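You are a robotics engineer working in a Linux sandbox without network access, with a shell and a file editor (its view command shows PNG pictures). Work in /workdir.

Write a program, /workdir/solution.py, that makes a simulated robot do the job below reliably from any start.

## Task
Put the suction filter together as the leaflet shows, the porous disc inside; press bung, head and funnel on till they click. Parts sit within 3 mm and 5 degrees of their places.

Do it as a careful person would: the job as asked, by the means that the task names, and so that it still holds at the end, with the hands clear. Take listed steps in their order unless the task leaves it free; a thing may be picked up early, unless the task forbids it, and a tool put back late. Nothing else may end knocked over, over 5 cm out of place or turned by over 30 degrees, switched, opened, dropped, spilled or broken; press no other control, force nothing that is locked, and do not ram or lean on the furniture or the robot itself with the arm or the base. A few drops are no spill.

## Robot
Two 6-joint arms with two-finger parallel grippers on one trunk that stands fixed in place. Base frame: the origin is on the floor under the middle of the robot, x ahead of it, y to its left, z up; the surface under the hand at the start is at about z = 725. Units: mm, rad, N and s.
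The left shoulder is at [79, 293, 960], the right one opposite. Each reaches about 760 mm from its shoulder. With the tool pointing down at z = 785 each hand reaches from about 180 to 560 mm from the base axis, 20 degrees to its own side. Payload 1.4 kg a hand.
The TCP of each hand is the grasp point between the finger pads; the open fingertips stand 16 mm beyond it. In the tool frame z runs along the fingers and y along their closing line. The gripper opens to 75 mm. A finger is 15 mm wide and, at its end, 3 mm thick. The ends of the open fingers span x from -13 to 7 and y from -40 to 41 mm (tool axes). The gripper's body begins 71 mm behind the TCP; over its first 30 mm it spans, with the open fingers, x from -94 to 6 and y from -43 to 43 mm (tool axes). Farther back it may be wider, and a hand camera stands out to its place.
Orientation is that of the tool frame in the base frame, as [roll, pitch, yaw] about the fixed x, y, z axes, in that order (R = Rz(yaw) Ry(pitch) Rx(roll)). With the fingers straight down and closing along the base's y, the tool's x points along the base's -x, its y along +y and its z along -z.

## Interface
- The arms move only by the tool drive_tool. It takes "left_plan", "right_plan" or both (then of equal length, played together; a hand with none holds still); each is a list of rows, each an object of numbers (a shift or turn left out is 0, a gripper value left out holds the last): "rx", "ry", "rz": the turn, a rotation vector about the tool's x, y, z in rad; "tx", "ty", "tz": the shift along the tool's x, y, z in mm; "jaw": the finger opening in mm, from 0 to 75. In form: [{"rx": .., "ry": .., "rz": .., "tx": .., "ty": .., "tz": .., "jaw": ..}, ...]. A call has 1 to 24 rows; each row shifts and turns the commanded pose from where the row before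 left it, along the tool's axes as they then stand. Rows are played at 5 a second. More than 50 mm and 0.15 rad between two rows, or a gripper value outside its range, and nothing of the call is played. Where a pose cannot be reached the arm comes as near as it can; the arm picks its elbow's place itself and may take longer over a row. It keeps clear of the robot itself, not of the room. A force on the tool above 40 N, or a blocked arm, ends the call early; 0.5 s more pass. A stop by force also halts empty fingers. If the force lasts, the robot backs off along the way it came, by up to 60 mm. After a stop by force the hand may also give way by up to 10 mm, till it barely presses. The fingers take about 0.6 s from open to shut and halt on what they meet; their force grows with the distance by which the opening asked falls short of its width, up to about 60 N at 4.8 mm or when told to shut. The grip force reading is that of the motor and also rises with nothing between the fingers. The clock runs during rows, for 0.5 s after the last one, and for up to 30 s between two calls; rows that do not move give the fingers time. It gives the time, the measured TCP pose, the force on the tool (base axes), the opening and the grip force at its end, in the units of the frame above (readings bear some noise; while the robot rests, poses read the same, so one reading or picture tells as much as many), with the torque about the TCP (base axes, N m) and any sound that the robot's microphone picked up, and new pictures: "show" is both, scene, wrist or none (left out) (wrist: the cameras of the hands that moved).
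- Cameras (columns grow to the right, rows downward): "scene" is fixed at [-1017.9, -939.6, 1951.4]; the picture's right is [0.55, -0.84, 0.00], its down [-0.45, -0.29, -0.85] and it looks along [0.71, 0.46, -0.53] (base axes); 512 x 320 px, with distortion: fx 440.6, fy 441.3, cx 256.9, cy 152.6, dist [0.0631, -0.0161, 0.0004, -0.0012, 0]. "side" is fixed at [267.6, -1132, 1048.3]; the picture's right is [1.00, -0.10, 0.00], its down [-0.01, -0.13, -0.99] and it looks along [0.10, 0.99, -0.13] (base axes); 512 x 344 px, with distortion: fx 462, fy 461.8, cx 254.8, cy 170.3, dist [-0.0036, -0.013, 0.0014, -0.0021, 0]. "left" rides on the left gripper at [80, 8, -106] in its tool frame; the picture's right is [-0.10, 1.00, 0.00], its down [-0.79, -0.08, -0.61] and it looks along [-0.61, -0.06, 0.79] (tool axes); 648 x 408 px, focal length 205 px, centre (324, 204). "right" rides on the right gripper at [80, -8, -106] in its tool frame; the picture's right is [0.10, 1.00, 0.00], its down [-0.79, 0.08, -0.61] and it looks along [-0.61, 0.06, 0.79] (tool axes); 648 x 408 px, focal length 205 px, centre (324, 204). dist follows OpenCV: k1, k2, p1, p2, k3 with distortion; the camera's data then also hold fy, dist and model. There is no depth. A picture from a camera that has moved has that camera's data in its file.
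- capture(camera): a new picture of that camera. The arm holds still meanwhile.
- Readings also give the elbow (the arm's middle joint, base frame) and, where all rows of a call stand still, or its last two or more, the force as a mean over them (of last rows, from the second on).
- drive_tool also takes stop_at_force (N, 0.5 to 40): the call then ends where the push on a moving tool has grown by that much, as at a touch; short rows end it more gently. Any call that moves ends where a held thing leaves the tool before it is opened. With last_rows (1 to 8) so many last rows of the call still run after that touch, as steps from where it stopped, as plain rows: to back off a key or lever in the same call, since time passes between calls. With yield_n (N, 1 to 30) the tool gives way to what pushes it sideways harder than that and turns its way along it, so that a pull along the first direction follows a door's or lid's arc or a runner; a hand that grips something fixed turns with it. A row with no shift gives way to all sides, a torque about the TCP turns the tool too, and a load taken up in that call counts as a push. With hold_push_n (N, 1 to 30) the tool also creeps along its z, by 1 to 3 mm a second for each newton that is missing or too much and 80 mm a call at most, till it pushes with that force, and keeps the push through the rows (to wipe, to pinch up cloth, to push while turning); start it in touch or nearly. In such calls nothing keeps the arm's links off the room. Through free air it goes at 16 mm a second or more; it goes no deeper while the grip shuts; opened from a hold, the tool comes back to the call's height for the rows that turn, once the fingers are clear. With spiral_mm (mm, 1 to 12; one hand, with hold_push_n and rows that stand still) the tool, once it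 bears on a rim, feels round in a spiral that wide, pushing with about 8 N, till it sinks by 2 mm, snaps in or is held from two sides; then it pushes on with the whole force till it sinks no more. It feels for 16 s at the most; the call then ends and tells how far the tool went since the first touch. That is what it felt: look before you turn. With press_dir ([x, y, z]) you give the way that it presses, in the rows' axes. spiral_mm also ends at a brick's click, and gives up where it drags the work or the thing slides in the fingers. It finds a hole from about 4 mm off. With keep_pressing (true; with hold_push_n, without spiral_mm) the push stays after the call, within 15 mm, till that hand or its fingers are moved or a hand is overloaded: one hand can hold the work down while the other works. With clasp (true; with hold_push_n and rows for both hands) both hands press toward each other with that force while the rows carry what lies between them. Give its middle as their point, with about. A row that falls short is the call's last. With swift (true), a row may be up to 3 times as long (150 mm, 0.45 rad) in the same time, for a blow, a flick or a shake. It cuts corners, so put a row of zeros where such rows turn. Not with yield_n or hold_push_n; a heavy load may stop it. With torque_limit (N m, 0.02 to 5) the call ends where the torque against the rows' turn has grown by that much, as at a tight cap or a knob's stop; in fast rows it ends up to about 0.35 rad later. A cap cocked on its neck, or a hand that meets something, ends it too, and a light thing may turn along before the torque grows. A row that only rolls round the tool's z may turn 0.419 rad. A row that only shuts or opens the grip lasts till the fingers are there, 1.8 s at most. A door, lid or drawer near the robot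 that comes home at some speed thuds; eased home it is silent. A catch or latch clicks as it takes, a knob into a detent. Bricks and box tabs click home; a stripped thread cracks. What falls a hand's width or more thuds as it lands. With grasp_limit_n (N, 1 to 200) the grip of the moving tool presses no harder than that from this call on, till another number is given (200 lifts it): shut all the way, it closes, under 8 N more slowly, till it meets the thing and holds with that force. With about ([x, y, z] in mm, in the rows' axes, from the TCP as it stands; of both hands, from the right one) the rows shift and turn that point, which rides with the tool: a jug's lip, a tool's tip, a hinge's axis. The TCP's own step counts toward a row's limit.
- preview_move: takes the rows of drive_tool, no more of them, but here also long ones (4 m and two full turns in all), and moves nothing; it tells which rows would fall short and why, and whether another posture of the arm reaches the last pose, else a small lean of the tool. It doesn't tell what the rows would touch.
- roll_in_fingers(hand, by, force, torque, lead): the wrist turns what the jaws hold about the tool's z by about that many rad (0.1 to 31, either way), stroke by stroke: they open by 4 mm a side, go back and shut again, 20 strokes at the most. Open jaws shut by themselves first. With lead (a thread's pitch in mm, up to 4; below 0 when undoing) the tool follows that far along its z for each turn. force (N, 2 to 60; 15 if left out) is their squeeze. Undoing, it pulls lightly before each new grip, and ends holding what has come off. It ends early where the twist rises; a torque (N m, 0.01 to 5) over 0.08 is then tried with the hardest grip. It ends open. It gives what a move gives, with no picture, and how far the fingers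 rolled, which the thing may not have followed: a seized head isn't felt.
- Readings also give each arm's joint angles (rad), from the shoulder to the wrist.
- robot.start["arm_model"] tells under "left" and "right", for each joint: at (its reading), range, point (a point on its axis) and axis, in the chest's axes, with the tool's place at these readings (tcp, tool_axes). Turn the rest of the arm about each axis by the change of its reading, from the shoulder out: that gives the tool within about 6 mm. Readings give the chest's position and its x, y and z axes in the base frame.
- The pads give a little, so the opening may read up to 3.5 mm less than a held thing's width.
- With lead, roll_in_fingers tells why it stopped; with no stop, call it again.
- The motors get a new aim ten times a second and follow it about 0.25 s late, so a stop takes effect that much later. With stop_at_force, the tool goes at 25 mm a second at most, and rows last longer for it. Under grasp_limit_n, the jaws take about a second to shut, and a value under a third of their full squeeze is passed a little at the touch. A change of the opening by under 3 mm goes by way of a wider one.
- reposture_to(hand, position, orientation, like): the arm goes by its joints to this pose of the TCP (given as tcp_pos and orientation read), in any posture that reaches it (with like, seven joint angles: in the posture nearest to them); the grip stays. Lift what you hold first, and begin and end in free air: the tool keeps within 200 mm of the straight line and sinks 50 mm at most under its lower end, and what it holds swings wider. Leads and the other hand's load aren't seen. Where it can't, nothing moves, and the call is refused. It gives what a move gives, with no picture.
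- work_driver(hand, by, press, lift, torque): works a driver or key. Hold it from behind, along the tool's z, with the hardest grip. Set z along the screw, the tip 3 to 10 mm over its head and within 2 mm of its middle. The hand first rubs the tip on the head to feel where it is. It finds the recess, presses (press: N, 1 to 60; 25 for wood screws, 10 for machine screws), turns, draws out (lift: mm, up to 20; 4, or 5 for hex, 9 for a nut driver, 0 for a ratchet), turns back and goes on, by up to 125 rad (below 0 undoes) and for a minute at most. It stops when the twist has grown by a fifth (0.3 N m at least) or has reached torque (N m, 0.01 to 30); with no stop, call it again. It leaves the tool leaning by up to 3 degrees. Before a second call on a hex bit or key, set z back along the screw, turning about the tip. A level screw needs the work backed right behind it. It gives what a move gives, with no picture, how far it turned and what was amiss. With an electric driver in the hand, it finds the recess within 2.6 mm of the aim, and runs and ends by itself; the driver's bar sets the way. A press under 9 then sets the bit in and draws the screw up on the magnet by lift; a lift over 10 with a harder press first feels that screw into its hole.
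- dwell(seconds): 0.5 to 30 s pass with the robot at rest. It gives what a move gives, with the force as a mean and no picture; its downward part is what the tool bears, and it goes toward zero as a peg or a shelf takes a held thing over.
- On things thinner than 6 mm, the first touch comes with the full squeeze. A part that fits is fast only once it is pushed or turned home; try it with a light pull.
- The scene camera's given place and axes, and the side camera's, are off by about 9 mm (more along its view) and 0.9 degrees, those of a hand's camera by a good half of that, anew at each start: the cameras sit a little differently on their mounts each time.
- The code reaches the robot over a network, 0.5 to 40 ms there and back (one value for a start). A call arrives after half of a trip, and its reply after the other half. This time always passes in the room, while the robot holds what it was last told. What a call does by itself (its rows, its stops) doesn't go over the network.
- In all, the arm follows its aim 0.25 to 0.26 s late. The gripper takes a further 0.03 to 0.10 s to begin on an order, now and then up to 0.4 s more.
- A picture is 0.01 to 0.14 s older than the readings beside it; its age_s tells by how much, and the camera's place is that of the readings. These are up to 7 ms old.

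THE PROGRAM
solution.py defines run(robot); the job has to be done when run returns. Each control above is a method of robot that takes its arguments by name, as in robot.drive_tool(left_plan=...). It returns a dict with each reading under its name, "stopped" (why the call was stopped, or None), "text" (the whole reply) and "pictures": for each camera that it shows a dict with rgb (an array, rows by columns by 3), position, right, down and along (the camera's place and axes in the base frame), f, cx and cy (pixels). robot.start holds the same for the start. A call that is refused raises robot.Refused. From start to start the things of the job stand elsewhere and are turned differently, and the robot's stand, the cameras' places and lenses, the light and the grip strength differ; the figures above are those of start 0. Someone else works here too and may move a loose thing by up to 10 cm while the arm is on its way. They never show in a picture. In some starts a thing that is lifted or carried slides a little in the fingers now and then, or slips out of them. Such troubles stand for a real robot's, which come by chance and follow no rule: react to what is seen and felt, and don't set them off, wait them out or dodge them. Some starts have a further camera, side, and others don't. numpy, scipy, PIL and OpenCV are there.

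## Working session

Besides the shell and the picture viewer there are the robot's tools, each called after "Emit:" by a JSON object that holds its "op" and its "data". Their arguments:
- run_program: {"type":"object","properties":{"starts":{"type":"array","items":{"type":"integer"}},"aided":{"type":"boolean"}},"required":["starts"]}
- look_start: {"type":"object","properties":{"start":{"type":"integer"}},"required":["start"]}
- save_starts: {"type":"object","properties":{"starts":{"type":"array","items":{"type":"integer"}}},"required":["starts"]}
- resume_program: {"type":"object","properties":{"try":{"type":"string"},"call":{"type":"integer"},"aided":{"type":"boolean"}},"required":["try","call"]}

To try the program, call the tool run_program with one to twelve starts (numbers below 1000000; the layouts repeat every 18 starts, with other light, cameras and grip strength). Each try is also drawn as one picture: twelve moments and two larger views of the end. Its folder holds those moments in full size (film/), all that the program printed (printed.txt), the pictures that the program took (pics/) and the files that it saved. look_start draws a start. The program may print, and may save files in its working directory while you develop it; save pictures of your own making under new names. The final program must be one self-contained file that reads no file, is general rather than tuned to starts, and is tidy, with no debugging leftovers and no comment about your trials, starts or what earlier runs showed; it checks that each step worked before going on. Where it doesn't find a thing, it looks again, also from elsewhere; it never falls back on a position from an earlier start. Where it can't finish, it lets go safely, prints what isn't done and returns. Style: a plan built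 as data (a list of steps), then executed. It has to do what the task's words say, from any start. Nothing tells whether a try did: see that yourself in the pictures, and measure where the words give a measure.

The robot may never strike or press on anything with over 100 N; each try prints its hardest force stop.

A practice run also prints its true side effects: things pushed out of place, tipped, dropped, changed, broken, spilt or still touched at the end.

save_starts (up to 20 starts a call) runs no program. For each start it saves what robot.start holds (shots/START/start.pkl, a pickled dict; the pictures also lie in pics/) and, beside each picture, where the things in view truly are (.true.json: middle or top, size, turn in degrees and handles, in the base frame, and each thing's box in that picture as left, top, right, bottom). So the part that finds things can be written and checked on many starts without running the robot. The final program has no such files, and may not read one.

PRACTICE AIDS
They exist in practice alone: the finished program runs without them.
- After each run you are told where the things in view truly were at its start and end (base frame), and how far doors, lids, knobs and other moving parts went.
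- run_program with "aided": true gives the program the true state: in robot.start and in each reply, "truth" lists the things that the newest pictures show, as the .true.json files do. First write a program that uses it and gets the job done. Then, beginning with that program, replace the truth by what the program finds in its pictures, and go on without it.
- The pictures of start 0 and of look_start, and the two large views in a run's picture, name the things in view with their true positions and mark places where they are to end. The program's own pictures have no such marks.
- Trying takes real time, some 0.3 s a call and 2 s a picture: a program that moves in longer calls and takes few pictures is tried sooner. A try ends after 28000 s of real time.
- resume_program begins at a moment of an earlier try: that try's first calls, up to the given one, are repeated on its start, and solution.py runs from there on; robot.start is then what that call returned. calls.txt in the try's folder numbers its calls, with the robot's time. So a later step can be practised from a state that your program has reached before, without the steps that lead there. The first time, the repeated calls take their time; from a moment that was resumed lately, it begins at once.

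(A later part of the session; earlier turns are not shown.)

```bash
cd /workdir && cat src/g_steps.py
```

```text
# ------------------------------------------------------------------------------------------------- steps

LIGHT_GRIP, FIRM_GRIP = 25.0, 50.0
EMPTY_JAW = 6.0


def survey(bench, foot):
    """Finds the board, on which the foot is fixed, and calibrates both hands on it."""
    views = {arm: [] for arm in bench.arms}
    for number in range(-1, len(LOOKOUTS)):
        for arm, taken in views.items():
            if number >= 0:
                bench.go(arm, bench.lookout(arm, number), OVER_ALL)
            arm.open(WIDE_OPEN)
            taken.append(arm.snapshot())
        board = find_board([view for taken in views.values() for view in taken[-2:]])
        if board is not None:
            bench.place_board(board)
            if number >= 1:
                break
    else:
        raise Setback("the board is nowhere to be seen")

    for arm, taken in views.items():
        arm.mount = fit_mount(taken, arm.nominal_mount)
        for view in reversed(taken):
            arm.learn(view)
        if not arm.calibration.sightings:
            raise Setback(f"the {arm.name} camera can't make out the board's outline")
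        for view in taken:
            arm.place(view)
            debug(arm.name, view.sighting is not None, change_between(arm.calibration.true_pose(view.read), view.tool) / np.r_[[DEG] * 3, 1, 1, 1])
    bench.views = sum(views.values(), [])
    boards = inverse([arm.calibration.stand(arm.calibration.values) for arm in bench.arms])
    bench.board = nudged(board, change_between(board, boards).mean(0) * [0, 0, 1, 1, 1, 0])
    bench.fitted.append(foot)


def refit(bench, part, views):
    """Measures anew where a loose part lies; one that stands on level ground is known to be upright."""
    others = bench.things(part)
    pose = fit_shape(part.shape, bench.poses[part], views, others, shift=(5, 5, 1), tilt=6 * DEG, reach=4)
    upright = part.shape.resting(part.shape.middle(pose), UP)
    if angle_between(axis_of(pose), UP) < 5 * DEG and abs(origin_of(pose - upright)[2]) < 3:
        pose = fit_shape(part.shape, upright, views, others, shift=(3, 3, 0.1), tilt=0.05 * DEG, reach=2)
    score = support(part.shape, pose, views[-1:], others)[0]
    debug_truth(f"refit {score:.2f}", part, pose)
    debug_draw("refit", views[-1], [(part.shape, pose)])
    rival, merit = detect(part, views, others) if len(views) == 1 else (None, 0)
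    if merit > max(score + 0.08, SURE) and angle_between(axis_of(rival), axis_of(pose)) > 15 * DEG:
        bench.poses[part] = rival
        raise Setback(f"the {part.name} lies otherwise than it seemed from afar")
    if score < DOUBTFUL:
        bench.forget(part)
        raise Setback(f"the {part.name} is not where it was")
    before = bench.poses[part]
    bench.poses[part] = frame(swing(axis_of(before), axis_of(pose)) @ axes_of(before), origin_of(pose))


def follow_held(bench, arm):
    """Looks, and measures how the part sits in the fingers, where it may have slid."""
    part, view = arm.held, bench.look(arm)
    if arm.jaw < EMPTY_JAW:
        raise Setback(f"the {part.name} has slipped out of the fingers")
    in_hand = [copy(view)]
    in_hand[0].camera = arm.mount
    down = unit(-UP @ axes_of(arm.pose) * [1, 0, 1])
    slides = np.mgrid[-4:29:2, -6:7:2].reshape(2, -1).T @ [down, np.cross(down, [0, 1, 0])]
    best = fit_shape(part.shape, arm.hold, in_hand, shift=1.0, tilt=3 * DEG, reach=3)
    best_score = support(part.shape, best, in_hand)[0] + 0.04
    for swivel in (0, 12, -12, 25, -25, 45, -45):
        guess = frame(turn([0, swivel * DEG, 0]), PAD) @ shifted(arm.hold, -PAD)
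        guess = shifted(guess, slides[support(part.shape, guess, in_hand, shifts=slides, slack=1.5).argmax()])
        hold = fit_shape(part.shape, guess, in_hand, shift=(4, 1.5, 4), tilt=8 * DEG, reach=4)
        score = support(part.shape, hold, in_hand)[0]
        if score > best_score:
            best, best_score = hold, score + 0.04
        if best_score > SURE:
            break
    debug("held", round(best_score - 0.04, 2), change_between(arm.hold, best) / np.r_[[DEG] * 3, 1, 1, 1], arm.jaw)
    if best_score < DOUBTFUL:
        raise Setback(f"it can't be seen how the {part.name} sits in the fingers")
    arm.hold = best
    debug_truth("held", part, arm.load)
    return view


def take(bench, part, move):
    """Comes down on a part, looking again and again, grips it and lifts it."""
    arm, grasp, known = move.arm, inverse(bench.poses[part]) @ move.tool, len(bench.poses)
    views = []

    def aim_anew(view):
        if len(bench.poses) < known:
            raise Setback("something has been moved")
        views.append(view)
        refit(bench, part, views[-2:])
        return bench.poses[part] @ grasp

    tool = aim_anew(bench.look_from(arm, arm.raised(lifted(move.tool, HOVER), OVER_ALL)))
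    arm.open(move.jaw)
    bench.failed_tools.append((arm, tool))
    bench.go(arm, lifted(tool, HOVER))
    for height in (20, 6):
        arm.approach(lifted(tool, height), 2.0)
        tool = aim_anew(bench.look(arm))
    arm.approach(tool, 1.0)
    if not arm.grip(move.width, FIRM_GRIP if part.clicks else LIGHT_GRIP):
        raise Setback(f"the fingers did not close on the {part.name}")
    bench.failed_tools.pop()
    arm.held, arm.hold = part, inverse(arm.pose) @ bench.poses.pop(part)
    arm.glide(lifted(tool, 20))
    follow_held(bench, arm)


def tool_for(arm, pose):
    """The tool pose, turned least from the present one, that brings the held part to that pose."""
    return frame(swing(axis_of(arm.load), axis_of(pose)) @ axes_of(arm.load), origin_of(pose)) @ inverse(arm.hold)


def holding_stance(bench, arm, pose, height):
    """The cost, and the best tool pose, for lowering the held part from that height into a pose."""
    for spare in (6, 12):
        (cost,), (tool,) = stances(bench, arm, arm.held, shifted(pose, spare * UP), inverse(arm.hold)[None],
                                   np.array([arm.gap]), height - spare)
        if np.isfinite(cost):
            break
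    return cost + spare, shifted(tool, (height - spare) * UP)


def bring(bench, arm, pose, height):
    cost, tool = holding_stance(bench, arm, pose, height)
    if not np.isfinite(cost):
        raise Setback(f"the {arm.held.name} can't be put there as it is held")
    bench.go(arm, tool)


def push_down(bench, arm, home, start, force, rim=np.inf, lowest=-5.0):
    """Lowers the tool from a height over a pose till it bears with that force or a press has brought all the
    clicks; above the rim a touch ends it. Gives the height that it has got to, and leaves it barely pressing."""
    clicks = (arm.held or bench.fitted[-1]).joints if force > TOUCH else np.inf
    idle, bearing = np.clip(arm.force[2], 0, 1.5), 0.0
    height = reached = start
    while reached > lowest and height > reached - 22 and bench.clicks < clicks:
        height -= 5 if 8 < height < start - 9 and bearing < TOUCH else 2 if bearing > TOUCH else 1.5
        arm.glide(shifted(home, height * UP), bearing=bearing * (bearing > 2.2))
        bearing, read = arm.force[2] - idle, origin_of(arm.pose - home)[2]
        reached = read + GIVE * bearing
        debug("  push", round(height, 1), origin_of(arm.pose - home), arm.force, arm.reply[arm.name + "_ft_torque"])
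        if bearing + min(read - height, bearing) > 1.7 * (force if reached < rim else TOUCH):
            break
    if bearing > 2.2:
        arm.glide(shifted(home, max(reached - 1, height, -2) * UP))
    debug("pushed", round(reached, 1), "eased", origin_of(arm.pose - home), arm.force, bench.clicks)
    return reached


def let_go(bench, arm):
    """Opens the fingers, draws them back and looks; where the part has come to rest is yet to be seen."""
    arm.held, bench.views = None, []
    arm.open(arm.gap)
    arm.glide(arm.raised(lifted(arm.pose, 35), 0))
    return bench.look(arm)


def set_down(bench, arm, stop):
    bring(bench, arm, stop, 25)
    follow_held(bench, arm)
    home = tool_for(arm, stop)
    arm.approach(shifted(home, 7 * UP), 2.0)
    push_down(bench, arm, home, 7, TOUCH)
    let_go(bench, arm)


def put_aside(bench, arm):
    """Feels the held part down onto a free place, as it can rest or else as it is held, and lets it go."""
    part = arm.held
    for stops in stops_for(bench, part), [part.shape.resting(spot, axis_of(arm.load)) for spot in free_spots(bench, part)]:
        cost, tool = min((holding_stance(bench, arm, stop, 35) for stop in stops), key=lambda each: each[0])
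        if np.isfinite(cost):
            bench.go(arm, tool)
            push_down(bench, arm, shifted(tool, -35 * UP), 35, TOUCH)
            let_go(bench, arm)
            return
    raise Setback(f"there is no place to put the {part.name} down")


def sight_fitted(bench, part, view, others=()):
    """Measures where, close to its place, a fitted part stands as this view has it."""
    guess = shifted(part.place, origin_of(bench.poses[part] - part.place) * UP * (not has_clicked(bench, part)))
    bench.poses[part] = fit_shape(part.shape, guess, [view], [*bench.things(part), *others],
                                  shift=(1, 1, 0.01 if part is FOOT else 0.5), tilt=0.005 * DEG, reach=3)
    debug_truth("base", part, bench.poses[part])
    debug_draw("base", view, [*others, (part.shape, bench.poses[part])])


def insert(bench, arm):
    """Lines the held part up over its place and lowers it in; where it lands on the rim, tries close by."""
    part = arm.held
    bring(bench, arm, bench.seat_of(part), part.entry + 22)
    gaps = (10, 3, 1.5)
    for offset in np.vstack([np.zeros((2, 3)), 1.3 * tilted(90, 4), 2.5 * tilted(90, 5)]):
        for gap in gaps:
            view = follow_held(bench, arm)
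            sight_fitted(bench, part.base, view, [(part.shape, arm.load)])
            home = tool_for(arm, shifted(bench.seat_of(part), offset))
            arm.approach(shifted(home, (part.entry + gap) * UP), 0.4 + gap / 8, origin_of(arm.hold))
        rim = max(0.6 * part.entry, part.entry - 5)
        if push_down(bench, arm, home, part.entry + gap, part.push, rim, -5 if part.clicks else 2) < rim:
            return
        gaps = (1.5,)
        arm.glide(shifted(home, (part.entry + 8) * UP))
    raise Setback(f"the {part.name} does not go in")


def sits_right(bench, part, view):
    """Measures in a close view how a part sits in its place; one that clicks may still lack the push home."""
    bench.poses[part] = bench.seat_of(part)
    sight_fitted(bench, part.base, view)
    seat = bench.seat_of(part)
    pose, score = fit_on_seat(part, seat, [view], bench.things(part))
    miss = part.shape.middle(pose) - part.shape.middle(seat)
    debug_truth(f"placed {score:.2f} {miss}", part, pose)
    debug_draw("placed", view, [(part.shape, pose), (part.base.shape, bench.poses[part.base])])
    if score < SURE:
        bench.forget(part)
        return False
    bench.poses[part] = pose
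    return (norm(miss[:2]) < 3 and -3 < miss[2] < (part.entry - 2.5 if part.clicks else 2.5)
            and angle_between(axis_of(pose), UP) < (6 if part.clicks else 4) * DEG)


def fit_part(bench, part):
    """Takes a part and puts it into its place, or else down where it can be taken in a better way."""
    bench.find_all(part)
    place = part.shape.middle(part.place)
    is_there = norm(part.shape.middle(bench.poses[part]) - place) < 15
    if not (is_there and sits_right(bench, part, bench.look_at(place))):
        bench.find_all(part)
        move = choose_move(bench, part)
        take(bench, part, move)
        if move.stop is not None:
            set_down(bench, move.arm, move.stop)
            return
        insert(bench, move.arm)
        view = let_go(bench, move.arm)
        if angle_between(origin_of(view.camera) - place, UP) < 25 * DEG:
            bench.poses[part] = part.place
            view = bench.look_at(place)
        if not sits_right(bench, part, view):
            if bench.clicks <= part.base.joints:
                raise Setback(f"the {part.name} does not sit right")
            bench.poses[part] = bench.seat_of(part)
    bench.poses[part] = frame(origin=origin_of(bench.poses[part]))
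    bench.fitted.append(part)


def press_home(bench, part):
    """Presses on what has been put together till it clicks: on its top or, where that is a thin rim, gripping it."""
    top = bench.fitted[-1]
    arm, tool, jaw = choose_press(bench, top)
    touch = inverse(bench.poses[top]) @ tool
    bench.go(arm, shifted(tool, PRESS_HOVER * UP))
    arm.open(jaw)
    for gap in (10, 4) if top.top else (25, 4):
        sight_fitted(bench, top, bench.look(arm))
        tool = bench.poses[top] @ touch
        arm.approach(shifted(tool, gap * UP), 1.0)
    if top.top or arm.grip(2 * top.shape.radius, FIRM_GRIP):
        proud = origin_of(bench.poses[top] - top.place)[2]
        push_down(bench, arm, shifted(tool, -proud * UP), proud + gap, FIRM_PRESS)
    arm.open(jaw)
    arm.glide(shifted(tool, PRESS_HOVER * UP))
    if not has_clicked(bench, part):
        raise Setback(f"the {part.name} has not clicked")
    bench.poses[top] = top.place


def clear_hands(bench, _=None):
    for arm in bench.arms:
        bench.park(arm)


def recover(bench):
    """Leaves both hands empty: puts down what is still held, and forgets where a lost part was seen."""
    for arm in bench.arms:
        if arm.held:
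            arm.play([STILL] * 3)
            if arm.jaw > EMPTY_JAW:
                put_aside(bench, arm)
            arm.held, bench.views = None, []
        arm.open(arm.gap)


# -------------------------------------------------------------------------------------------------- plan

def is_fitted(bench, part):
    return part in bench.fitted


def has_clicked(bench, part):
    return part in bench.fitted and bench.clicks >= part.joints


def hands_are_clear(bench, _):
    return all(bench.is_parked(arm) for arm in bench.arms)


@dataclass(frozen=True)
class Step:
    aim: str
    action: Callable
    is_done: Callable
    part: Part = None
    attempts: int = 14


PLAN = [
    Step("find the foot", survey, is_fitted, FOOT, 3),
    Step("put the bung into the foot", fit_part, is_fitted, BUNG),
    Step("press the bung on till it clicks", press_home, has_clicked, BUNG, 4),
    Step("put the head into the bung", fit_part, is_fitted, HEAD),
    Step("press the head on till it clicks", press_home, has_clicked, HEAD, 4),
    Step("lay the disc into the head", fit_part, is_fitted, DISC),
    Step("put the funnel on the head", fit_part, is_fitted, FUNNEL),
    Step("press the funnel on till it clicks", press_home, has_clicked, FUNNEL, 4),
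    Step("put the lid on the funnel", fit_part, is_fitted, LID),
    Step("take the hands away", clear_hands, hands_are_clear, attempts=3),
]


def attempt(bench, step, refusal):
    """Works at a step till it is done or has used up its attempts; tells which."""
    for _ in range(step.attempts):
        debug("STEP", step.aim, _ + 1)
        try:
            recover(bench)
            step.action(bench, step.part)
        except (Setback, refusal) as setback:
            print(f"Could not {step.aim} this time: {setback}.")
        if step.is_done(bench, step.part):
            return True
    return False


def run(robot):
    """Works at the first step of the plan that isn't done, till all are; a joint that pops is pressed anew."""
    bench = Bench(robot)
    while undone := [step for step in PLAN if not step.is_done(bench, step.part)]:
        if not attempt(bench, undone[0], robot.Refused):
            attempt(bench, PLAN[-1], robot.Refused)
            print("Not done: " + "; ".join(step.aim for step in PLAN if not step.is_done(bench, step.part)) + ".")
            return
    print("The suction filter is put together.")
```

```bash
cd /workdir && cat src/d_arm.py && cat runs/025*/out.txt runs/026*/out.txt
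```

```text
# -------------------------------------------------------------------------------------------------- arms

STILL = {"tx": 0.0}
ROW_KEYS = ("rx", "ry", "rz", "tx", "ty", "tz")

PAD = np.array([-1.5, 0.0, 10.0])
FINGERTIP = np.array([[5.3, 0.0, 17.5], [-7.3, 0.0, 16.5]])
OVER_ALL = 115.0
HOVER = 45.0
WRIST_STIFFNESS = 14000.0  # N mm for a radian
GIVE = 0.13                # mm for a newton by which the tool stays above its reading


def hand_bulk(jaw, side):
    """Balls (x, y, z, radius) in tool axes that stand for the hand; far from the fingertips they have a margin."""
    balls = []
    for z in (16, 10, 3, -4, -12, -22, -32, -42, -52, -62):
        far, thickness = np.interp(z, [-62, -41, 16], [-90, -55, -7.3]), np.interp(z, [-52, -12, 16], [25, 7.5, 3])
        balls += [(x, sign * (jaw / 2 + y), z, 0.08 * (16 - z)) for sign in (-1, 1) for y in (0, thickness)
                  for x in np.linspace(5.3, far, 2 + int(-far / 20))]
    balls += [(x, y, -88, 25) for x in (-78, -44, -10) for y in (-30, 0, 30)]
    balls += [(-44, 0, -130, 42), (-44, 0, -170, 45), (90, 9 * side, -120, 22), (92, 9 * side, -150, 18),
              (45, 5 * side, -150, 25)]
    return np.array(balls, float)


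def camera_pose(picture):
    axes = np.array([picture["right"], picture["down"], picture["along"]]).T
    return frame(turn(rotvec_of(axes)), picture["position"])


def rows_through(poses, pace):
    """Rows that lead evenly through the poses, with at most pace mm, or a like turn, in each."""
    poses = np.array(poses)
    legs = change_between(poses[:-1], poses[1:])
    marks = np.r_[0, np.cumsum(np.maximum(norm(legs[:, 3:]), 280 * norm(legs[:, :3])) + 1e-6)]
    places = np.interp(np.linspace(0, marks[-1], int(np.ceil(marks[-1] / pace)) + 1), marks, np.arange(len(marks)))
    leg = np.minimum(places.astype(int), len(legs) - 1)
    stops = nudged(poses[leg], legs[leg] * (places - leg)[:, None])
    steps = change_between(frame(), inverse(stops[:-1]) @ stops[1:])
    return [dict(zip(ROW_KEYS, step.tolist())) for step in steps]


class Arm:
    """Moves one hand, and looks through its camera, in the board's frame."""

    def __init__(self, robot, name, sounds):
        self.robot, self.name, self.sounds = robot, name, sounds
        self.side = 1 if name == "left" else -1
        self.chain = Chain(robot.start["arm_model"][name], robot.start["chest position"])
        self.calibration = Calibration(self.chain)
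        self.note(robot.start)
        self.mount = self.nominal_mount = inverse(self.read) @ camera_pose(robot.start["pictures"][name])
        self.aim = self.read          # the pose that the motors were last told
        self.lead = np.zeros(3)       # how far that has to lie beyond a goal, for the joints' friction
        self.trim = frame()           # what the last picture adds to the calibration
        self.gap = WIDE_OPEN          # how far the fingers have room to open
        self.held = self.hold = None  # the part in the fingers, and its pose in the tool's frame

    def note(self, reply):
        self.reply = reply
        axes = Rotation.from_euler("xyz", reply[f"{self.name}_orientation"]).as_matrix()
        self.read = frame(axes, reply[f"{self.name}_tcp_pos"])
        self.jaw = reply[f"{self.name}_grip_width"]
        self.force = np.array(reply.get(f"{self.name}_mean force", reply[f"{self.name}_wrist_force"]))
        self.sounds += re.findall("snap|click|pop", str(reply.get("heard")))

    @property
    def pose(self):
        return self.calibration.true_pose(self.read) @ self.trim

    @property
    def load(self):
        """The pose of the held part."""
        return self.pose @ self.hold

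    def bulk(self, tools, joints, jaw):
        """Centres and radii of balls that stand for the hand, wrist and forearm at these tool poses and joints."""
        hand, (_, _, elbow, wrist, motor, _) = hand_bulk(jaw, self.side), self.chain.points
        links = self.chain.links(joints)
        stand = tools @ inverse(links[5] @ self.chain.tool)
        centres = [carry(tools, hand[:, :3]), carry(stand @ links[2], np.linspace(elbow, wrist, 5)[1:]),
                   carry(stand @ links[3], np.array([motor, motor + 30 * self.chain.axes[4]]))]
        return np.concatenate(centres, -2), np.r_[hand[:, 3], [45] * 6]

    def raised(self, pose, height, inward=0.0):
        """The tool pose lifted to at least that height and, by a share, toward the middle of the board;
        where the arm can't reach that, the tool leans outward."""
        x, _, z = origin_of(pose)
        pose = shifted(pose, [-inward * x, 0, max(height - z, 0)])
        outward = unit((origin_of(pose) - carry(self.calibration.base, self.chain.points[:1])[0]) * [1, 1, 0])
        options = frame(turn(np.arange(0, 61, 3)[:, None] * DEG * np.cross(outward, UP)) @ axes_of(pose),
                        origin_of(pose))
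        return options[np.argmax(self.chain.solve(self.calibration.read_pose(options))[1] > 0.05)]

    def play(self, rows, **options):
        for first in range(0, len(rows), 24):
            self.note(self.robot.drive_tool(**{f"{self.name}_plan": rows[first:first + 24]}, **options))
            if self.reply["stopped"] or "out of reach" in self.reply["text"]:
                self.aim = self.read
                raise Setback(f"the {self.name} arm was stopped ({self.reply['stopped'] or 'out of reach'})")

    def open(self, gap):
        self.gap = gap
        if abs(self.jaw - gap) > 1:
            self.play([{"jaw": float(min(self.jaw + 7, gap))}, {"jaw": float(gap)}])

    def grip(self, width, force):
        """Shuts the fingers; tells whether they hold something of that width."""
        self.play([{"jaw": 0.0}], grasp_limit_n=force)
        debug("gripped", self.jaw, width, self.reply[self.name + "_grip_force"], self.force)
        return abs(self.jaw - width + 2) < 5

    def reaches(self, reads):
        """Whether the robot says that it can go through these read poses."""
        rows = rows_through([self.aim, *reads], 20)
        if len(rows) > 24:
            rows = rows_through([self.aim, *reads], 20 * len(rows) / 23.5)
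        try:
            return "fall short" not in self.robot.preview_move(**{f"{self.name}_plan": rows})["text"]
        except self.robot.Refused:
            return False

    def steer(self, *legs):
        """Leads the commanded pose along legs, each (read poses, pace), and lets the arm come to rest."""
        rows = []
        for reads, pace in legs:
            rows += rows_through([self.aim, *reads], pace)
            self.aim = reads[-1]
        self.play(rows + [STILL] * 2)

    def travel(self, reads):
        """A long move through free air."""
        self.lead = np.zeros(3)
        self.steer((reads, 20 if self.held else 35))
        if norm(origin_of(self.aim) - origin_of(self.read)) > 9:
            debug("rebased", origin_of(self.aim) - origin_of(self.read), self.force)
            self.aim = self.read

    def read_for(self, pose):
        read = self.calibration.read_pose(pose @ inverse(self.trim))
        if self.chain.solve(read)[1] < 0.01:
            raise Setback(f"the {self.name} arm does not reach far enough")
        return read

    def braced(self, read, bearing):
        """The read pose with the wrist's soft joints turned so that it bears straight down with that force."""
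        joints = self.chain.solve(read)[0]
        turned = self.calibration.true_pose(self.chain.forward(joints + 1e-3 * np.eye(4, 6, 3)))
        heights = carry(turned, PAD[None])[:, 0, 2]
        joints[3:] -= bearing * (heights[:3] - heights[3]) / 1e-3 / WRIST_STIFFNESS
        return self.chain.forward(np.clip(joints, *self.chain.limits.T))

    def glide(self, pose, descent=0.0, bearing=0.0):
        """A short and slow move, which may end with a descent of that length or bear on something."""
        aim = self.braced(shifted(self.read_for(pose), self.lead), bearing)
        above = shifted(aim, descent * UP)
        pace = np.clip(norm(origin_of(above) - origin_of(self.aim)) / 4, 2, 8)
        self.steer(([above], pace), ([aim], 1.5))

    def approach(self, pose, tolerance, point=PAD):
        """Glides to a pose, and makes up for what the soft joints leave that point of the tool off its place.

        It always arrives from above, so that the joints' friction acts the same way each time."""
        for correction in range(4):
            self.glide(pose, 3)
            miss = (carry(self.read_for(pose), point[None]) - carry(self.read, point[None]))[0]
            debug("   miss", miss, self.lead, self.force)
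            if self.force[2] > 9:
                raise Setback(f"the {self.name} hand has met something")
            if norm(miss * [1, 1, 0.5]) < tolerance or correction == 3:
                return
            self.lead = np.clip(self.lead + 0.7 * miss, -6, 6)

    def snapshot(self):
        """A new view, its camera placed as the robot reads it."""
        self.play([STILL] * 2, show="wrist")
        picture = self.reply["pictures"][self.name]
        read = frame(axes_of(camera_pose(picture) @ inverse(self.nominal_mount)), origin_of(self.read))
        view = View(picture, read, self.jaw, self.side)
        view.camera = read @ self.nominal_mount
        return view

    def learn(self, view):
        """Places a view's camera by the board's outline, and improves the calibration with it."""
        view.set_mount(self.mount)
        view.sighting = sight_board(view, *self.calibration.predict(view.read, self.mount))
        if view.sighting:
            self.calibration.learn(view.read, self.mount, view.sighting)
        self.place(view)
        return view

    def place(self, view):
        view.camera = blend_sighting(self.calibration.true_pose(view.read) @ self.mount, Calibration.JITTER,
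                                     view.sighting)

    def look(self):
        view = self.learn(self.snapshot())
        self.trim = inverse(self.calibration.true_pose(self.read)) @ view.tool
        return view
[1 103s] down [-0.2  0.1 -0.3] [-1.63, -0.93, 3.58] None
[2 108s] circle 1.5 [-0.8  0.7 -1.8] [0.3, -0.05, 0.58] None
[3 112s] circle 2.5 [-0.2  0.2 -3.7] [1.61, 0.67, -0.31] None
[4 117s] circle 3.5 [-0.1  0.6 -5.1] [1.74, 0.8, -0.67] None
[5 118s] down [-0.2  0.5 -6.9] [1.27, 0.58, 0.02] None
[5 118s] cpu 0.032036275999999975
[1 161s] down [ 0.   0.1 -0.3] [-4.3, 3.24, 6.71] None
[2 165s] circle 1.5 [ 0.1  0.1 -0.5] [-7.39, 4.84, 9.75] None
[3 170s] circle 2.5 [-0.4  0.2 -4.3] [0.66, -0.83, 0.23] None
[4 174s] circle 3.5 [-0.9  0.3 -5.4] [1.32, -1.61, -0.94] None
[5 176s] down [-0.4  0.5 -7.3] [0.13, 0.16, 1.18] None
[5 176s] cpu 0.03530730900000001
```

```bash
cd /workdir && cat src/c_parts.py src/e_bench.py
```

```text
# ------------------------------------------------------------------------------------------------- parts

TOUCH, PRESS, FIRM_PRESS = 4.0, 12.0, 19.0


@dataclass(eq=False)
class Part:
    """A part of the filter; heights are measured from its lower end."""
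    name: str
    shape: Shape
    base: "Part" = None      # the part that it goes on
    seat: float = 0          # the height of its place on that part
    entry: float = 0         # how far the two overlap
    push: float = TOUCH      # how hard it is pushed in while held; a part that takes more than a touch clicks
    colour: int = STEEL      # the colour by which it is found
    mark: float = 0          # the height of the bulk of that colour
    grips: tuple = ()        # (radius, height of the fingertips) for fitting it, the best first
    waists: tuple = ()       # (radius, height) for turning it over; a narrow one is free from the lower end only
    top: tuple = ()          # (radius, height) where fingertips can press on it
    rests: tuple = ()        # the tilts, in degrees, at which it can lie when not upright
    stops: tuple = (0,)      # the tilts at which it may be let go: it stays so, or falls toward upright

    @property
    def clicks(self):
        return self.push > TOUCH

    @property
    def joints(self):
        """How many clicks there are from the foot up to this part."""
        return self.base.joints + self.clicks if self.base else 0

    @property
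    def place(self):
        """Its pose in the finished filter."""
        return shifted(self.base.place, self.seat * UP) if self.base else frame(origin=FOOT_AT)


FOOT = Part("foot", Shape((16.4, 15, STEEL), (24, 15), (24, 58), (17.8, 58), (16.4, 56)))
BUNG = Part("bung", Shape((6.2, 0, RED), (14.2, 0), (16, 1.8), (16, 16), (22, 16), (22, 29), (7.7, 29), (6.2, 27.4)),
            base=FOOT, seat=42, entry=16, push=PRESS, colour=RED, mark=20,
            grips=((22, 12), (22, 18)), waists=((22, 22), (16, 5)), top=(14, 29), rests=(68, 90, 180), stops=(0, 90))
HEAD = Part("head", Shape((0, 0, BLUE), (4.2, 0), (5.5, 1.4), (5.5, 28), (12, 28), (28.2, 40), (28.2, 50), (23.8, 50),
                          (23.8, 56), (20.6, 56), (20.6, 50), (0, 50)),
            base=BUNG, seat=1.6, entry=27.4, push=FIRM_PRESS, colour=BLUE, mark=48,
            grips=((28, 25), (28, 34)), waists=((28, 45), (5.5, 13)), top=(12, 50), rests=(61, 90, 180), stops=(61, 82))
DISC = Part("disc", Shape((0, 0, CREAM), (19, 0), (20.1, 1), (20.1, 11.2), (0, 11.2)),
            base=HEAD, seat=50, entry=6, colour=CREAM, mark=9,
            grips=((20, 3.5), (20, 6)), top=(12, 11.2))
FUNNEL = Part("funnel", Shape((24.4, 0, WHITE), (28.3, 0, NAVY), (28.3, 10.5, WHITE), (28.3, 75.6), (24.4, 75.6)),
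              base=HEAD, seat=50, entry=6, push=PRESS, colour=NAVY, mark=5,
              grips=((28, 40), (28, 54)), waists=((28, 37),), rests=(90, 180), stops=(0, 90))
LID = Part("lid", Shape((0, 0, YELLOW), (21.5, 0), (23, 1.5), (23, 8.4), (28.8, 8.4), (28.8, 11.2), (8.7, 11.2),
                        (8.7, 27.8), (0, 27.8)),
           base=FUNNEL, seat=67, entry=8, colour=YELLOW, mark=12,
           grips=((8.7, 13.5),), waists=((29, 10),), top=(4, 27.8), rests=(140, 180), stops=(0, 70, 140))
PARTS = (BUNG, LID, HEAD, FUNNEL, DISC)


def post(radius, height):
    return Shape((0, 0, WHITE), (radius, 0), (radius, height), (0, height))


# The two rests that are fixed to the board, and the foot's nozzle.
FIXTURES = [(post(13, 12), frame(origin=(-55, 125, BOARD_TOP))), (post(17, 28), frame(origin=(55, -135, BOARD_TOP))),
            (post(7, 32), frame(turn([0, np.pi / 2, 0]), FOOT_AT + [23, 0, 30]))]

GRID_STEP = 5.0
GROUND = np.mgrid[-300:241:GRID_STEP, -420:421:GRID_STEP, 0:1][..., 0].transpose(1, 2, 0)
GROUND[..., 2] = ground_height(GROUND)
SURE, DOUBTFUL = 0.62, 0.35


def tilted(tilt, count):
    """So many axes with that tilt (degrees), evenly spread around the vertical."""
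    headings = np.linspace(0, 2 * np.pi, count if 0 < tilt < 180 else 1, endpoint=False)
    return turn(headings[:, None] * UP) @ turn([0, tilt * DEG, 0]) @ UP


ABOUT_UPRIGHT = np.vstack([UP, tilted(14, 4)])


def best_views(views, place, count):
    """The views that show a place and its surroundings best."""
    around = place + 20 * np.vstack([np.eye(3), -np.eye(3)])
    merits = [view.shows(around).mean() / norm(origin_of(view.camera) - place) for view in views]
    return [views[index] for index in np.argsort(merits)[::-1][:count] if merits[index] > 0]


def likeliest_spots(votes, grid, others, count):
    for shape, pose in others:
        votes[shape.distance(pose, grid) < 8] = 0
    spots = []
    while len(spots) < count and votes.max() > 0.03:
        spots.append(grid.reshape(-1, 3)[votes.argmax()])
        votes[(norm(grid - spots[-1]) < 45) | (votes < 0.3 * votes.max())] = 0
    return spots


def colour_spots(part, views, height, others):
    """Places at that height over the ground where the views agree on the part's colour."""
    grid, votes, voters = GROUND + height * UP, 0, 1
    for view in views:
        colour, shown = view.colours[part.colour], view.shows(grid)
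        if part.colour == NAVY:
            colour = colour * (cv2.dilate(cv2.erode(colour, np.ones((11, 11))), np.ones((21, 21))) < 0.2)
        votes += np.sqrt(cv2.GaussianBlur(sample(colour, view.project(grid)) ** 2 * shown, (0, 0), 2.5))
        voters += cv2.GaussianBlur(1.0 * shown, (0, 0), 2.5)
    return likeliest_spots(votes / voters, grid, others, 5)


def rim_spots(part, views, others):
    """Places where the views agree on the thin bright ring that the top of a standing tube shows."""
    grid, votes, voters = GROUND + part.shape.height * UP, 0, 1
    ring = ramp(abs(GRID_STEP * np.hypot(*np.mgrid[-7:8, -7:8]) - part.shape.radius + 2), GRID_STEP, 0)
    for view in views:
        lines = ramp(cv2.morphologyEx(view.rgb.min(2), cv2.MORPH_TOPHAT, np.ones((9, 9))), 15, 45)
        shown = view.shows(grid)
        votes += cv2.filter2D(1.0 * sample(cv2.dilate(lines, None), view.project(grid)) * shown, -1, ring / ring.sum())
        voters += cv2.filter2D(1.0 * shown, -1, ring / ring.sum())
    return likeliest_spots(votes / voters, grid, others, 2)


def guesses_at(part, spot, axes, views, others):
    """For each axis, the resting pose near the spot that the views bear out best, with its support."""
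    reach = 32 if part is FUNNEL else 16
    offsets = np.mgrid[-reach:reach + 1:4, -reach:reach + 1:4, 0:1].reshape(3, -1).T
    for axis in axes:
        poses = part.shape.resting(spot + offsets + axis * (part.shape.height / 2 - part.mark), axis)
        middle = poses[len(poses) // 2]
        scores = support(part.shape, middle, views, others, origin_of(poses) - origin_of(middle), slack=2.5)
        yield scores.max(), poses[scores.argmax()]


def guesses_on_ground(part, tilt, views, others):
    """Poses in which the part rests with about that tilt, clear of the foot, with their support."""
    axes = tilted(tilt, 16) if tilt else ABOUT_UPRIGHT
    height = origin_of(part.shape.resting(GROUND[0, 0], axes[0]))[2] + part.mark * axes[0, 2]
    spots = colour_spots(part, views, height, others)
    if part is FUNNEL and tilt != 90:
        spots += rim_spots(part, views, others)
    for spot in spots:
        for score, pose in guesses_at(part, spot, axes, best_views(views, spot, 3), others):
            if part.shape.distance(pose, FOOT_AT + FOOT.shape.rims).min() > -4:
                yield score, pose


def best_fit(part, guesses, views, others):
    """Fits the likeliest of the guesses to the views; gives the best pose and its support."""
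    best = (None, -1.0)
    for _, guess in sorted(guesses, key=lambda each: -each[0])[:3]:
        near = best_views(views, part.shape.middle(guess), 4)
        pose = fit_shape(part.shape, guess, near, others, shift=(10, 10, 2))
        score = support(part.shape, pose, near, others)[0]
        debug("  ", part.name, round(_, 2), part.shape.middle(pose), axis_of(pose), round(score, 2))
        if score > best[1]:
            best = (pose, score)
    return best


def fit_on_seat(part, seat, views, others):
    """The pose in which the part sits in its place, or has stuck on the way there, and its support.

    The flat parts sink half into their places, so less of them has to show."""
    near = best_views(views, part.shape.middle(seat), 3)
    shifts, guesses = np.mgrid[-8:9:4, -8:9:4, 0:part.entry + 4:4].reshape(3, -1).T, []
    for pose in frame(swing(UP, ABOUT_UPRIGHT), origin_of(seat)):
        scores = support(part.shape, pose, near, others, shifts, slack=2.5)
        guesses.append((scores.max(), shifted(pose, shifts[scores.argmax()])))
    home = fit_shape(part.shape, seat, near, others, shift=1.5, tilt=DEG, reach=3)
    pose, score = max((home, support(part.shape, home, near, others)[0] + 0.04),
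                      best_fit(part, guesses, views, others), key=lambda each: each[1])
    return pose, score + 0.2 * (part in (DISC, LID))


def detect(part, views, others, seat=None):
    """Searches the views for a part, on the ground and on its seat; gives the best pose and its support."""
    finds = [best_fit(part, guesses_on_ground(part, tilt, views, others), views, others) for tilt in (0,) + part.rests]
    if seat is not None:
        finds.append(fit_on_seat(part, seat, views, others))
    return max(finds, key=lambda each: each[1])
# ------------------------------------------------------------------------------------------------- bench

LEAFLET_FRONT = 160.0
LEAFLET_SLOPE = 0.45
SHELF = (np.array([0.0, 0.0, 845.0]), np.array([157.0, 600.0, 45.0]))

# Tool poses for looking over the table: x in the base frame, y outward from the board's middle, z, and the
# heading (toward the middle) and lean in degrees.
LOOKOUTS = ((320, 280, 940, 5, 0), (340, 90, 950, 15, 12), (420, 200, 930, 20, 15), (270, 150, 940, 50, -5),
            (380, 350, 930, 60, 5), (300, 200, 950, -35, 5))
REST = (260, 400, 980)


class Bench:
    """The arms, and what is known of the things before them."""

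    def __init__(self, robot):
        self.sounds = []
        self.arms = [Arm(robot, name, self.sounds) for name in ("left", "right")]
        self.place_board(frame(origin=(450, 0, TABLE_Z)))
        self.poses = {FOOT: FOOT.place}
        self.fitted = []
        self.views = []
        self.failed_tools = []
        self.searches = 0

    def place_board(self, board):
        """Begins the calibration anew from a rough pose of the board in the base frame."""
        self.board = board
        for arm in self.arms:
            arm.calibration = Calibration(arm.chain, inverse(board))

    @property
    def clicks(self):
        """How many joints have been heard to click home, and not to pop apart again."""
        return len(self.sounds) - 2 * self.sounds.count("pop")

    def things(self, *without):
        return FIXTURES + [(part.shape, pose) for part, pose in self.poses.items() if part not in without]

    def seat_of(self, part):
        return self.poses[part.base] @ frame(origin=part.seat * UP)

    def distance(self, points, *without):
        """How far points are from the table, the things on it, the robot's shelf and the room round the board."""
        front = max(LEAFLET_FRONT, *(part.shape.middle(pose)[0] + part.shape.radius + 3
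                                     for part, pose in self.poses.items()))
        x, y, z = np.moveaxis(points, -1, 0)
        gaps = np.min([z, box_distance(points, 0, np.r_[BOARD_HALF, BOARD_TOP]),
                       box_distance(points, FOOT_AT * [1, 1, 0], np.r_[FOOT_HALF, FOOT_TOP]),
                       box_distance(carry(self.board, points), *SHELF),
                       np.maximum(0.9 * (front + LEAFLET_SLOPE * z - x), z - 275),
                       np.maximum(y + 400, z - 50)], 0)
        for shape, pose in self.things(*without):
            near = norm(points - shape.middle(pose)) < 125
            gaps[near] = np.minimum(gaps[near], shape.distance(pose, points[near]))
        return gaps

    def clearance(self, arm, tools, joints, jaw, *without):
        """How much room an arm has in each of these poses; the robot guards its shelf by what its motors read."""
        points, radii = arm.bulk(tools, joints, jaw)
        guarded = box_distance(carry(arm.chain.forward(joints) @ inverse(tools), points), *SHELF) - 4
        return (np.minimum(self.distance(points, *without), guarded) - radii).min(-1)

    def route(self, arm, goal, floor):
        """Read poses that lead clear of everything to the goal, as low as may be but crossing above the floor."""
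        best, best_room = None, -12.0
        jaw = arm.jaw
        for height in floor + np.arange(0, 261, 20):
            for inward in (0, 0.5):
                vias = [arm.pose, arm.raised(arm.pose, height, inward), arm.raised(goal, height, inward), goal]
                corners, slack = arm.chain.solve(arm.calibration.read_pose(np.array(vias)))
                if slack[1:].min() < 0.02:
                    continue
                joints = np.vstack([np.linspace(start, end, 2 + int(abs(end - start).max() / 0.03))
                                    for start, end in zip(corners, corners[1:])])
                reads = arm.chain.forward(joints)
                tools = arm.calibration.true_pose(reads)
                room = self.clearance(arm, tools, joints, jaw, arm.held)
                if arm.held:
                    load = carry(tools @ arm.hold, arm.held.shape.rims[::5])
                    room = np.minimum(room, self.distance(load, arm.held).min(-1))
                wanted = np.min([room[end] - 2 + 0.15 * norm(origin_of(tools) - origin_of(tools[end]))
                                 for end in (0, -1)], 0)
                spare = (room - np.minimum(wanted, 20)).min()
                if spare >= 0 and arm.reaches(reads):
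                    debug("route", arm.name, height, inward, room.min().round(1), len(reads))
                    return reads
                if best_room < spare < 0 and room.min() > min(room[0], room[-1], 7) - 2:
                    best, best_room = reads, spare
        debug("tight route", arm.name, best_room)
        if best is None or not arm.reaches(best):
            raise Setback(f"the {arm.name} arm has no clear way")
        return best

    def go(self, arm, goal, floor=0.0):
        """Takes an arm to a tool pose, having sent the other one out of its way."""
        for other in self.arms:
            if other is not arm:
                self.park(other)
        arm.travel(self.route(arm, goal, floor))

    def rest_of(self, arm):
        return inverse(self.board) @ frame(pointing_down(0, 5 * DEG), np.multiply(REST, [1, arm.side, 1]))

    def is_parked(self, arm):
        return norm(origin_of(arm.pose) - origin_of(self.rest_of(arm))) < 40

    def park(self, arm):
        if not self.is_parked(arm):
            arm.travel(self.route(arm, self.rest_of(arm), OVER_ALL))

    def lookout(self, arm, number):
        x, y, z, heading, lean = LOOKOUTS[number % len(LOOKOUTS)]
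        place = (x, origin_of(self.board)[1] + arm.side * y, z)
        return arm.raised(inverse(self.board) @ frame(pointing_down(-arm.side * heading * DEG, lean * DEG), place), 0)

    def lookouts(self):
        """Arms and tool poses for a search; each search begins with others."""
        first, self.searches = self.searches, self.searches + 1
        for number in range(first, first + len(LOOKOUTS)):
            for arm in self.arms:
                yield arm, self.lookout(arm, number)

    def look(self, arm):
        """Takes a view, and forgets the loose parts that it shows to be gone."""
        view = arm.look()
        self.views = self.views[-9:] + [view]
        for part in PARTS:
            if part in self.poses and part not in self.fitted and not arm.held and self.is_gone(part, view):
                print(f"The {part.name} is no longer where it was.")
                self.forget(part)
        return view

    def look_from(self, arm, pose):
        self.go(arm, pose, OVER_ALL)
        arm.open(WIDE_OPEN)
        return self.look(arm)

    def is_gone(self, part, view):
        pose = self.poses[part]
        if norm(origin_of(pose) - origin_of(view.camera)) > 420 or not view.shows(part.shape.middle(pose)):
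            return False
        shifts = np.mgrid[-3:4:3, -3:4:3, 0:1].reshape(3, -1).T
        found, possible = Outline(view, part.shape, pose, self.things(part)).support(shifts, 2.0)
        debug("  check", part.name, round(found.max() / max(possible, 0.01), 2), round(possible, 2))
        return possible > 0.4 and found.max() < 0.3 * possible

    def forget(self, part):
        self.poses.pop(part, None)
        self.views = self.views[-1:]

    def recognise(self):
        """Looks for the missing parts in the recent views; gives the places of the doubtful finds."""
        doubts = []
        for part in PARTS:
            if part not in self.poses and self.views:
                seat = self.seat_of(part) if part.base in self.fitted else None
                pose, score = detect(part, self.views, self.things(), seat)
                debug("detected", part.name, round(score, 2))
                if score > SURE:
                    self.poses[part] = pose
                    debug_truth("found", part, pose)
                elif score > DOUBTFUL:
                    doubts.append(part.shape.middle(pose))
        return doubts

    def look_at(self, place):
        """Looks down at a place with the nearer arm, from as close by as there is room."""
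        waists = carry(inverse(self.board), np.array([arm.chain.points[0] for arm in self.arms])) * [1, 1, 0]
        nearer = norm(waists - place).argmin()
        arm, outward = self.arms[nearer], place * [1, 1, 0] - waists[nearer]
        axes = pointing_down(np.arctan2(outward[1], outward[0]), 0)
        for short, height in ((40, 80), (80, 115), (130, 150), (60, 220)):
            reach = np.clip(norm(outward) - short, 230, 560)
            pose = arm.raised(frame(axes, waists[nearer] + reach * unit(outward)), max(place[2], 30) + height)
            if self.clearance(arm, pose, arm.chain.solve(arm.calibration.read_pose(pose))[0], WIDE_OPEN) > 15:
                break
        return self.look_from(arm, pose)

    def find_all(self, needed):
        """Looks round till the places of all parts are known, or at least that of the needed one."""
        lookouts, visited = self.lookouts(), []
        while True:
            doubts = [place for place in self.recognise() if all(norm(place - other) > 40 for other in visited)]
            if all(part in self.poses for part in PARTS):
                return
            try:
                if doubts and len(visited) < 6:
                    visited.append(doubts[0])
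                    self.look_at(doubts[0])
                else:
                    self.look_from(*next(lookouts))
            except Setback as setback:
                print(f"Looking from elsewhere, as {setback}.")
            except StopIteration:
                if needed in self.poses:
                    return
                raise Setback(f"the {needed.name} is nowhere to be seen") from None
```

```bash
cd /workdir && cat src/f_grasps.py; cat dev/harness.py dev/build.py dev/sum.sh dev/f.sh dev/ed.py
```

```text
# ------------------------------------------------------------------------------------------------ grasps

SPINS = frame(turn(np.arange(0, 360, 10)[:, None] * DEG * UP))
REGRASP_COST = 7.0
PRESS_HOVER = 32.0


@dataclass
class Move:
    """A part is taken by this arm, in this tool pose, and put down in this pose, or fitted if there is none."""
    arm: Arm
    tool: np.ndarray
    width: float
    jaw: float
    stop: np.ndarray = None


def lifted(tools, height):
    """Tool poses moved up as steeply as the open fingers can slide past a thing between them."""
    closing = tools[..., :3, 1]
    return shifted(tools, height * unit(UP - closing * closing[..., 2:]))


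def from_above(lean, height, centre):
    """The tool pose with that lean (degrees), its fingertips at that height and a point of it on the z axis."""
    axes = pointing_down(0, lean * DEG)
    return frame(axes, (height - ((FINGERTIP - centre) @ axes[2]).min()) * UP - axes @ centre)


def grasps_of(part):
    """Tool poses in the part's frame, the widths held, and how ill each suits the fitting of the part."""
    grasps = [(from_above(lean, height, PAD), 2 * radius, 1.5 * rank + ((lean - 12) / 16) ** 2)
              for rank, (radius, height) in enumerate(part.grips) for lean in range(-30, 61, 5)]
    for radius, height in part.waists:
        free = 180 if radius > part.shape.radius - 1 else 53
        grasps += [(frame(axes, height * UP - axes @ PAD), 2 * radius, np.inf)
                   for axes in pointing_down(0, np.arange(180 - free, 180 + free, 7.5) * DEG)]
    return [np.array(column) for column in zip(*grasps)]


def stances(bench, arm, part, pose, grasps, jaws, rise=HOVER):
    """For each grasp of the part in that pose: the cost, and the tool pose, of the best way round its axis."""
    tools = pose @ SPINS[:, None] @ grasps
    steepness = angle_between(axis_of(tools), -UP)
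    costs = np.where((steepness < 68 * DEG) & (abs(tools[..., 2, 1]) < 0.45), steepness ** 2, np.inf)
    for height in (rise, 0, 14):
        live = np.nonzero(np.isfinite(costs))
        if not len(live[0]):
            break
        poses = lifted(tools[live], height)
        joints, slack = arm.chain.solve(arm.calibration.read_pose(poses))
        room = np.zeros(len(poses))
        for jaw in np.unique(jaws):
            chosen = (slack > 0.07) & (jaws[live[1]] == jaw)
            if chosen.any():
                room[chosen] = bench.clearance(arm, poses[chosen], joints[chosen], jaw, part)
        strain = 0.15 / np.maximum(slack, 0.07) + 0.1 * joints[:, 5] ** 2
        costs[live] += np.where(room > 2.5, strain + 8 / np.maximum(room, 2.5), np.inf)
    for failed_arm, failed in bench.failed_tools:
        miss = change_between(failed, tools)
        costs += 3.0 * (failed_arm is arm) * (norm(miss[..., :3]) < 12 * DEG) * (norm(miss[..., 3:]) < 25)
    return costs.min(0), tools[costs.argmin(0), np.arange(len(grasps))]


def seat_stances(bench, arm, part, grasps, jaws):
    above = shifted(bench.seat_of(part), 6 * UP)
    return stances(bench, arm, part, above, grasps, jaws, rise=max(part.entry + 12, 25))


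def free_spots(bench, part):
    """Places where the part may be put down, on level ground with room around it."""
    spots = GROUND[::3, ::3].reshape(-1, 3)
    around = spots[:, None] + 32 * tilted(90, 8)
    spots = spots[np.ptp(ground_height(around), axis=1) == 0]
    room = np.min([shape.distance(pose, spots + 25 * UP) for shape, pose in bench.things(part)], 0)
    room = np.minimum(room, box_distance(spots[:, :2], FOOT_AT[:2], FOOT_HALF) + 15)
    merit = np.minimum(room, 90) - norm((carry(bench.board, spots) - [370, 0, 0]) * [0.35, 0.15, 0])
    merit[room < 55] = -np.inf
    for _ in range(3):
        spot = spots[merit.argmax()]
        yield spot
        merit[norm(spots - spot) < 130] = -np.inf


def stops_for(bench, part):
    """Poses in which the part may be put down."""
    return [part.shape.resting(spot, axis) for spot in free_spots(bench, part)
            for tilt in part.stops for axis in tilted(tilt, 6)]


def choose_move(bench, part):
    """The best way to take the part, and where to put it down if it can't be fitted as it is then held."""
    grasps, widths, unfitness = grasps_of(part)
    for play in (18, 8):
        jaws = np.minimum(widths + play, WIDE_OPEN)
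        taking, tools = map(np.array, zip(*(stances(bench, arm, part, bench.poses[part], grasps, jaws)
                                            for arm in bench.arms)))
        fitting = unfitness + [seat_stances(bench, arm, part, grasps, jaws)[0] for arm in bench.arms]
        stops, onward = [None], fitting[None]
        if (taking + fitting).min() > taking.min() + fitting.min() + REGRASP_COST:
            stops += stops_for(bench, part)
            handling = np.array([[stances(bench, arm, part, stop, grasps, jaws)[0] + 1 - stop[2, 2]
                                  for arm in bench.arms] for stop in stops[1:]]) / 2
            for _ in range(3):
                lying = (handling + onward.min(0)).min((1, 2), keepdims=True)
                onward = np.vstack([fitting[None], handling + lying + REGRASP_COST])
        total = taking + onward.min(0)
        side, grasp = np.unravel_index(total.argmin(), total.shape)
        debug("move", part.name, side, "lean", np.round(np.arctan2(grasps[grasp, 0, 2], -grasps[grasp, 2, 2]) / DEG), "grasp", grasp, "costs", taking[side, grasp].round(1), fitting[side, grasp].round(1), total.min().round(1), "direct", (taking + fitting).min(1))
        if np.isfinite(total.min()):
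            return Move(bench.arms[side], tools[side, grasp], widths[grasp], jaws[grasp],
                        stops[onward[:, side, grasp].argmin()])
    bench.look_at(part.shape.middle(bench.poses[part]))
    bench.forget(part)
    raise Setback(f"no hand can get at the {part.name}")


def choose_press(bench, part):
    """The best arm and tool pose, and the opening, with which to press on a fitted part."""
    radius, height = part.top or part.grips[-1]
    leans = np.arange(0, 51, 5)
    touches = np.array([from_above(lean, height, FINGERTIP[0] if lean and part.top else PAD) for lean in leans])
    jaws = np.full(len(leans), 2 * radius - 3 if part.top else WIDE_OPEN)
    costs, tools = map(np.array, zip(*(stances(bench, arm, part, bench.poses[part], touches, jaws, PRESS_HOVER)
                                       for arm in bench.arms)))
    costs += ((leans - 10) / 12) ** 2 + [[norm(origin_of(arm.pose) - FOOT_AT) / 200] for arm in bench.arms]
    if not np.isfinite(costs.min()):
        raise Setback(f"no hand can press on the {part.name}")
    side, lean = np.unravel_index(costs.argmin(), costs.shape)
    return bench.arms[side], tools[side, lean], jaws[lean]
import sys, pickle, time, traceback, builtins
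np.set_printoptions(suppress=True, linewidth=220, precision=2)
BUDGET = 450
SETBACKS = 5
LOG = {'f': None, 'n': 0, 't': 0, 'rec': None, 'pic': 0}
def debug(*a):
    builtins.print(f"[{LOG['n']} {LOG['t']:.0f}s]", *a, file=LOG['f'] or sys.stdout, flush=True)
def print(*a):
    builtins.print(*a)
    if LOG['f']: debug('PRINT', *a)
    LOG['bad'] = LOG.get('bad', 0) + str(a[0]).startswith('Could not')
    if LOG['bad'] > SETBACKS: raise RuntimeError('setbacks')
def debug_draw(tag, v, items):
    im = cv2.resize(np.clip(v.rgb, 0, 255).astype(np.uint8), None, fx=2, fy=2, interpolation=cv2.INTER_CUBIC)
    for k, (sh, p) in enumerate(items):
        o = Outline(v, sh, p, [x for j, x in enumerate(items) if j != k])
        for q in o.pixels * 2 + .5: cv2.circle(im, tuple((q * 16).round().astype(int)), 10, [(0, 255, 0), (255, 0, 255), (0, 255, 255)][min(k, 2)], -1, cv2.LINE_AA, 4)
    cv2.imwrite(f"d{LOG['n']:03d}_{tag}.jpg", np.ascontiguousarray(im[::-1, ::-1, ::-1]))
TN = {'bung': 'rubber bung', 'head': 'filter head', 'disc': 'porous disc', 'funnel': 'filter funnel', 'lid': 'funnel lid', 'foot': 'suction foot'}
def debug_truth(tag, part, pose):
    T = LOG['rec'].truth if LOG['rec'] else {}
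    s = ''
    if TN[part.name] in T and 'filter set board' in T:
        b = T['filter set board']['centre']; t = T[TN[part.name]]
        s = f"true {np.array(t['centre']) - [b[0], b[1], 725]} tilt {t.get('tilt')} @{t['n']}"
    debug(tag, part.name, part.shape.middle(pose), 'tilt', round(float(angle_between(axis_of(pose), UP) / DEG), 1), axis_of(pose)[:2] / DEG, s)
class Rec:
    def __init__(s, robot):
        s.r = robot; s.start = robot.start; s.Refused = robot.Refused; s.f = open('log.pkl', 'wb'); s.truth = {}; s.put('start', {}, s.start)
    def put(s, n, k, r):
        pickle.dump((n, k, r), s.f); s.f.flush(); LOG['t'] = r.get('time', LOG['t'])
        for t in r.get('truth') or []: s.truth[t['name']] = dict(t, n=LOG['n'])
        if r.get('stopped'): debug('STOPPED', r['stopped'])
        for l in r['text'].split('\n'):
            if any(w in l for w in ('heard', 'sound', 'click', 'thud', 'microphone', 'out of reach', 'fall short')): debug('TEXT', l[:300])
    def __getattr__(s, n):
        def f(**k):
            if LOG['n'] > BUDGET: raise RuntimeError('call budget')
            r = getattr(s.r, n)(**k); LOG['n'] += 1; s.put(n, k, r); return r
        return f
def wrap(f):
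    def g(robot):
        LOG['f'] = open('out.txt', 'w'); LOG['rec'] = Rec(robot); t = time.process_time(); LOG['bad'] = 0
        try: f(LOG['rec'])
        except Exception as e:
            debug(traceback.format_exc()); builtins.print('ABORT', repr(e))
        finally: debug('cpu', time.process_time() - t)
    return g
"""build.py dev [tail.py] | final"""
import sys,glob,re
src='\n\n'.join(open(f).read() for f in sorted(glob.glob('/workdir/src/*.py')))
if sys.argv[1]=='final':
    src=''.join(l for l in src.splitlines(True) if not re.match(r'\s*debug\w*\(',l))
else:
    src+='\n\n'+open('/workdir/dev/harness.py').read()
    if len(sys.argv)>2: src+='\n\n'+open(sys.argv[2]).read()
    src+='\n\nrun = wrap(run)\n'
open('/workdir/solution.py','w').write(src)
compile(src,'solution.py','exec'); print(len(src.splitlines()),'lines')
#!/bin/bash
# compact log of a run
grep 'STEP\|move \|pushed\|placed\|TEXT\|STOPPED\|PRINT\|tight\|rebased\|Error\|cpu' /workdir/runs/$1/out.txt | sed -e 's/  */ /g' -e 's/ [0-9]*s\]/]/' -e 's/ grasp [0-9]*//' -e 's/ direct.*//' -e 's/ eased .*\] / /' -e 's/TEXT heard: //' | cut -c1-${2:-140}
#!/bin/bash
awk -v a=$2 -v b=$3 '{n=substr($1,2)+0} n>=a && n<=b' /workdir/runs/$1/out.txt | sed -e 's/  */ /g' -e 's/ [0-9]*s\]/]/' -e 's/\[ /[/g' -e 's/ \]/]/g' -e 's/ \[[-0-9., ]*,[-0-9., ]*\]$//' -e 's/ @[0-9]*$//' | grep -v 'route\|check\|held 0\|^\[[0-9]*\] [a-z]* 0\.[0-9]* \[' | cut -c1-130
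def sub(f, a, b):
    f = f if '/' in f else __import__('glob').glob(f'/workdir/src/{f}_*.py')[0]
    s = open(f).read(); assert s.count(a) == 1, (f, a, s.count(a)); open(f, 'w').write(s.replace(a, b))
def block(f, a, b, new):
    f = f if '/' in f else __import__('glob').glob(f'/workdir/src/{f}_*.py')[0]
    s = open(f).read(); i = s.index(a); j = s.index(b, i + 1) if b else len(s); open(f, 'w').write(s[:i] + new + s[j:])
```

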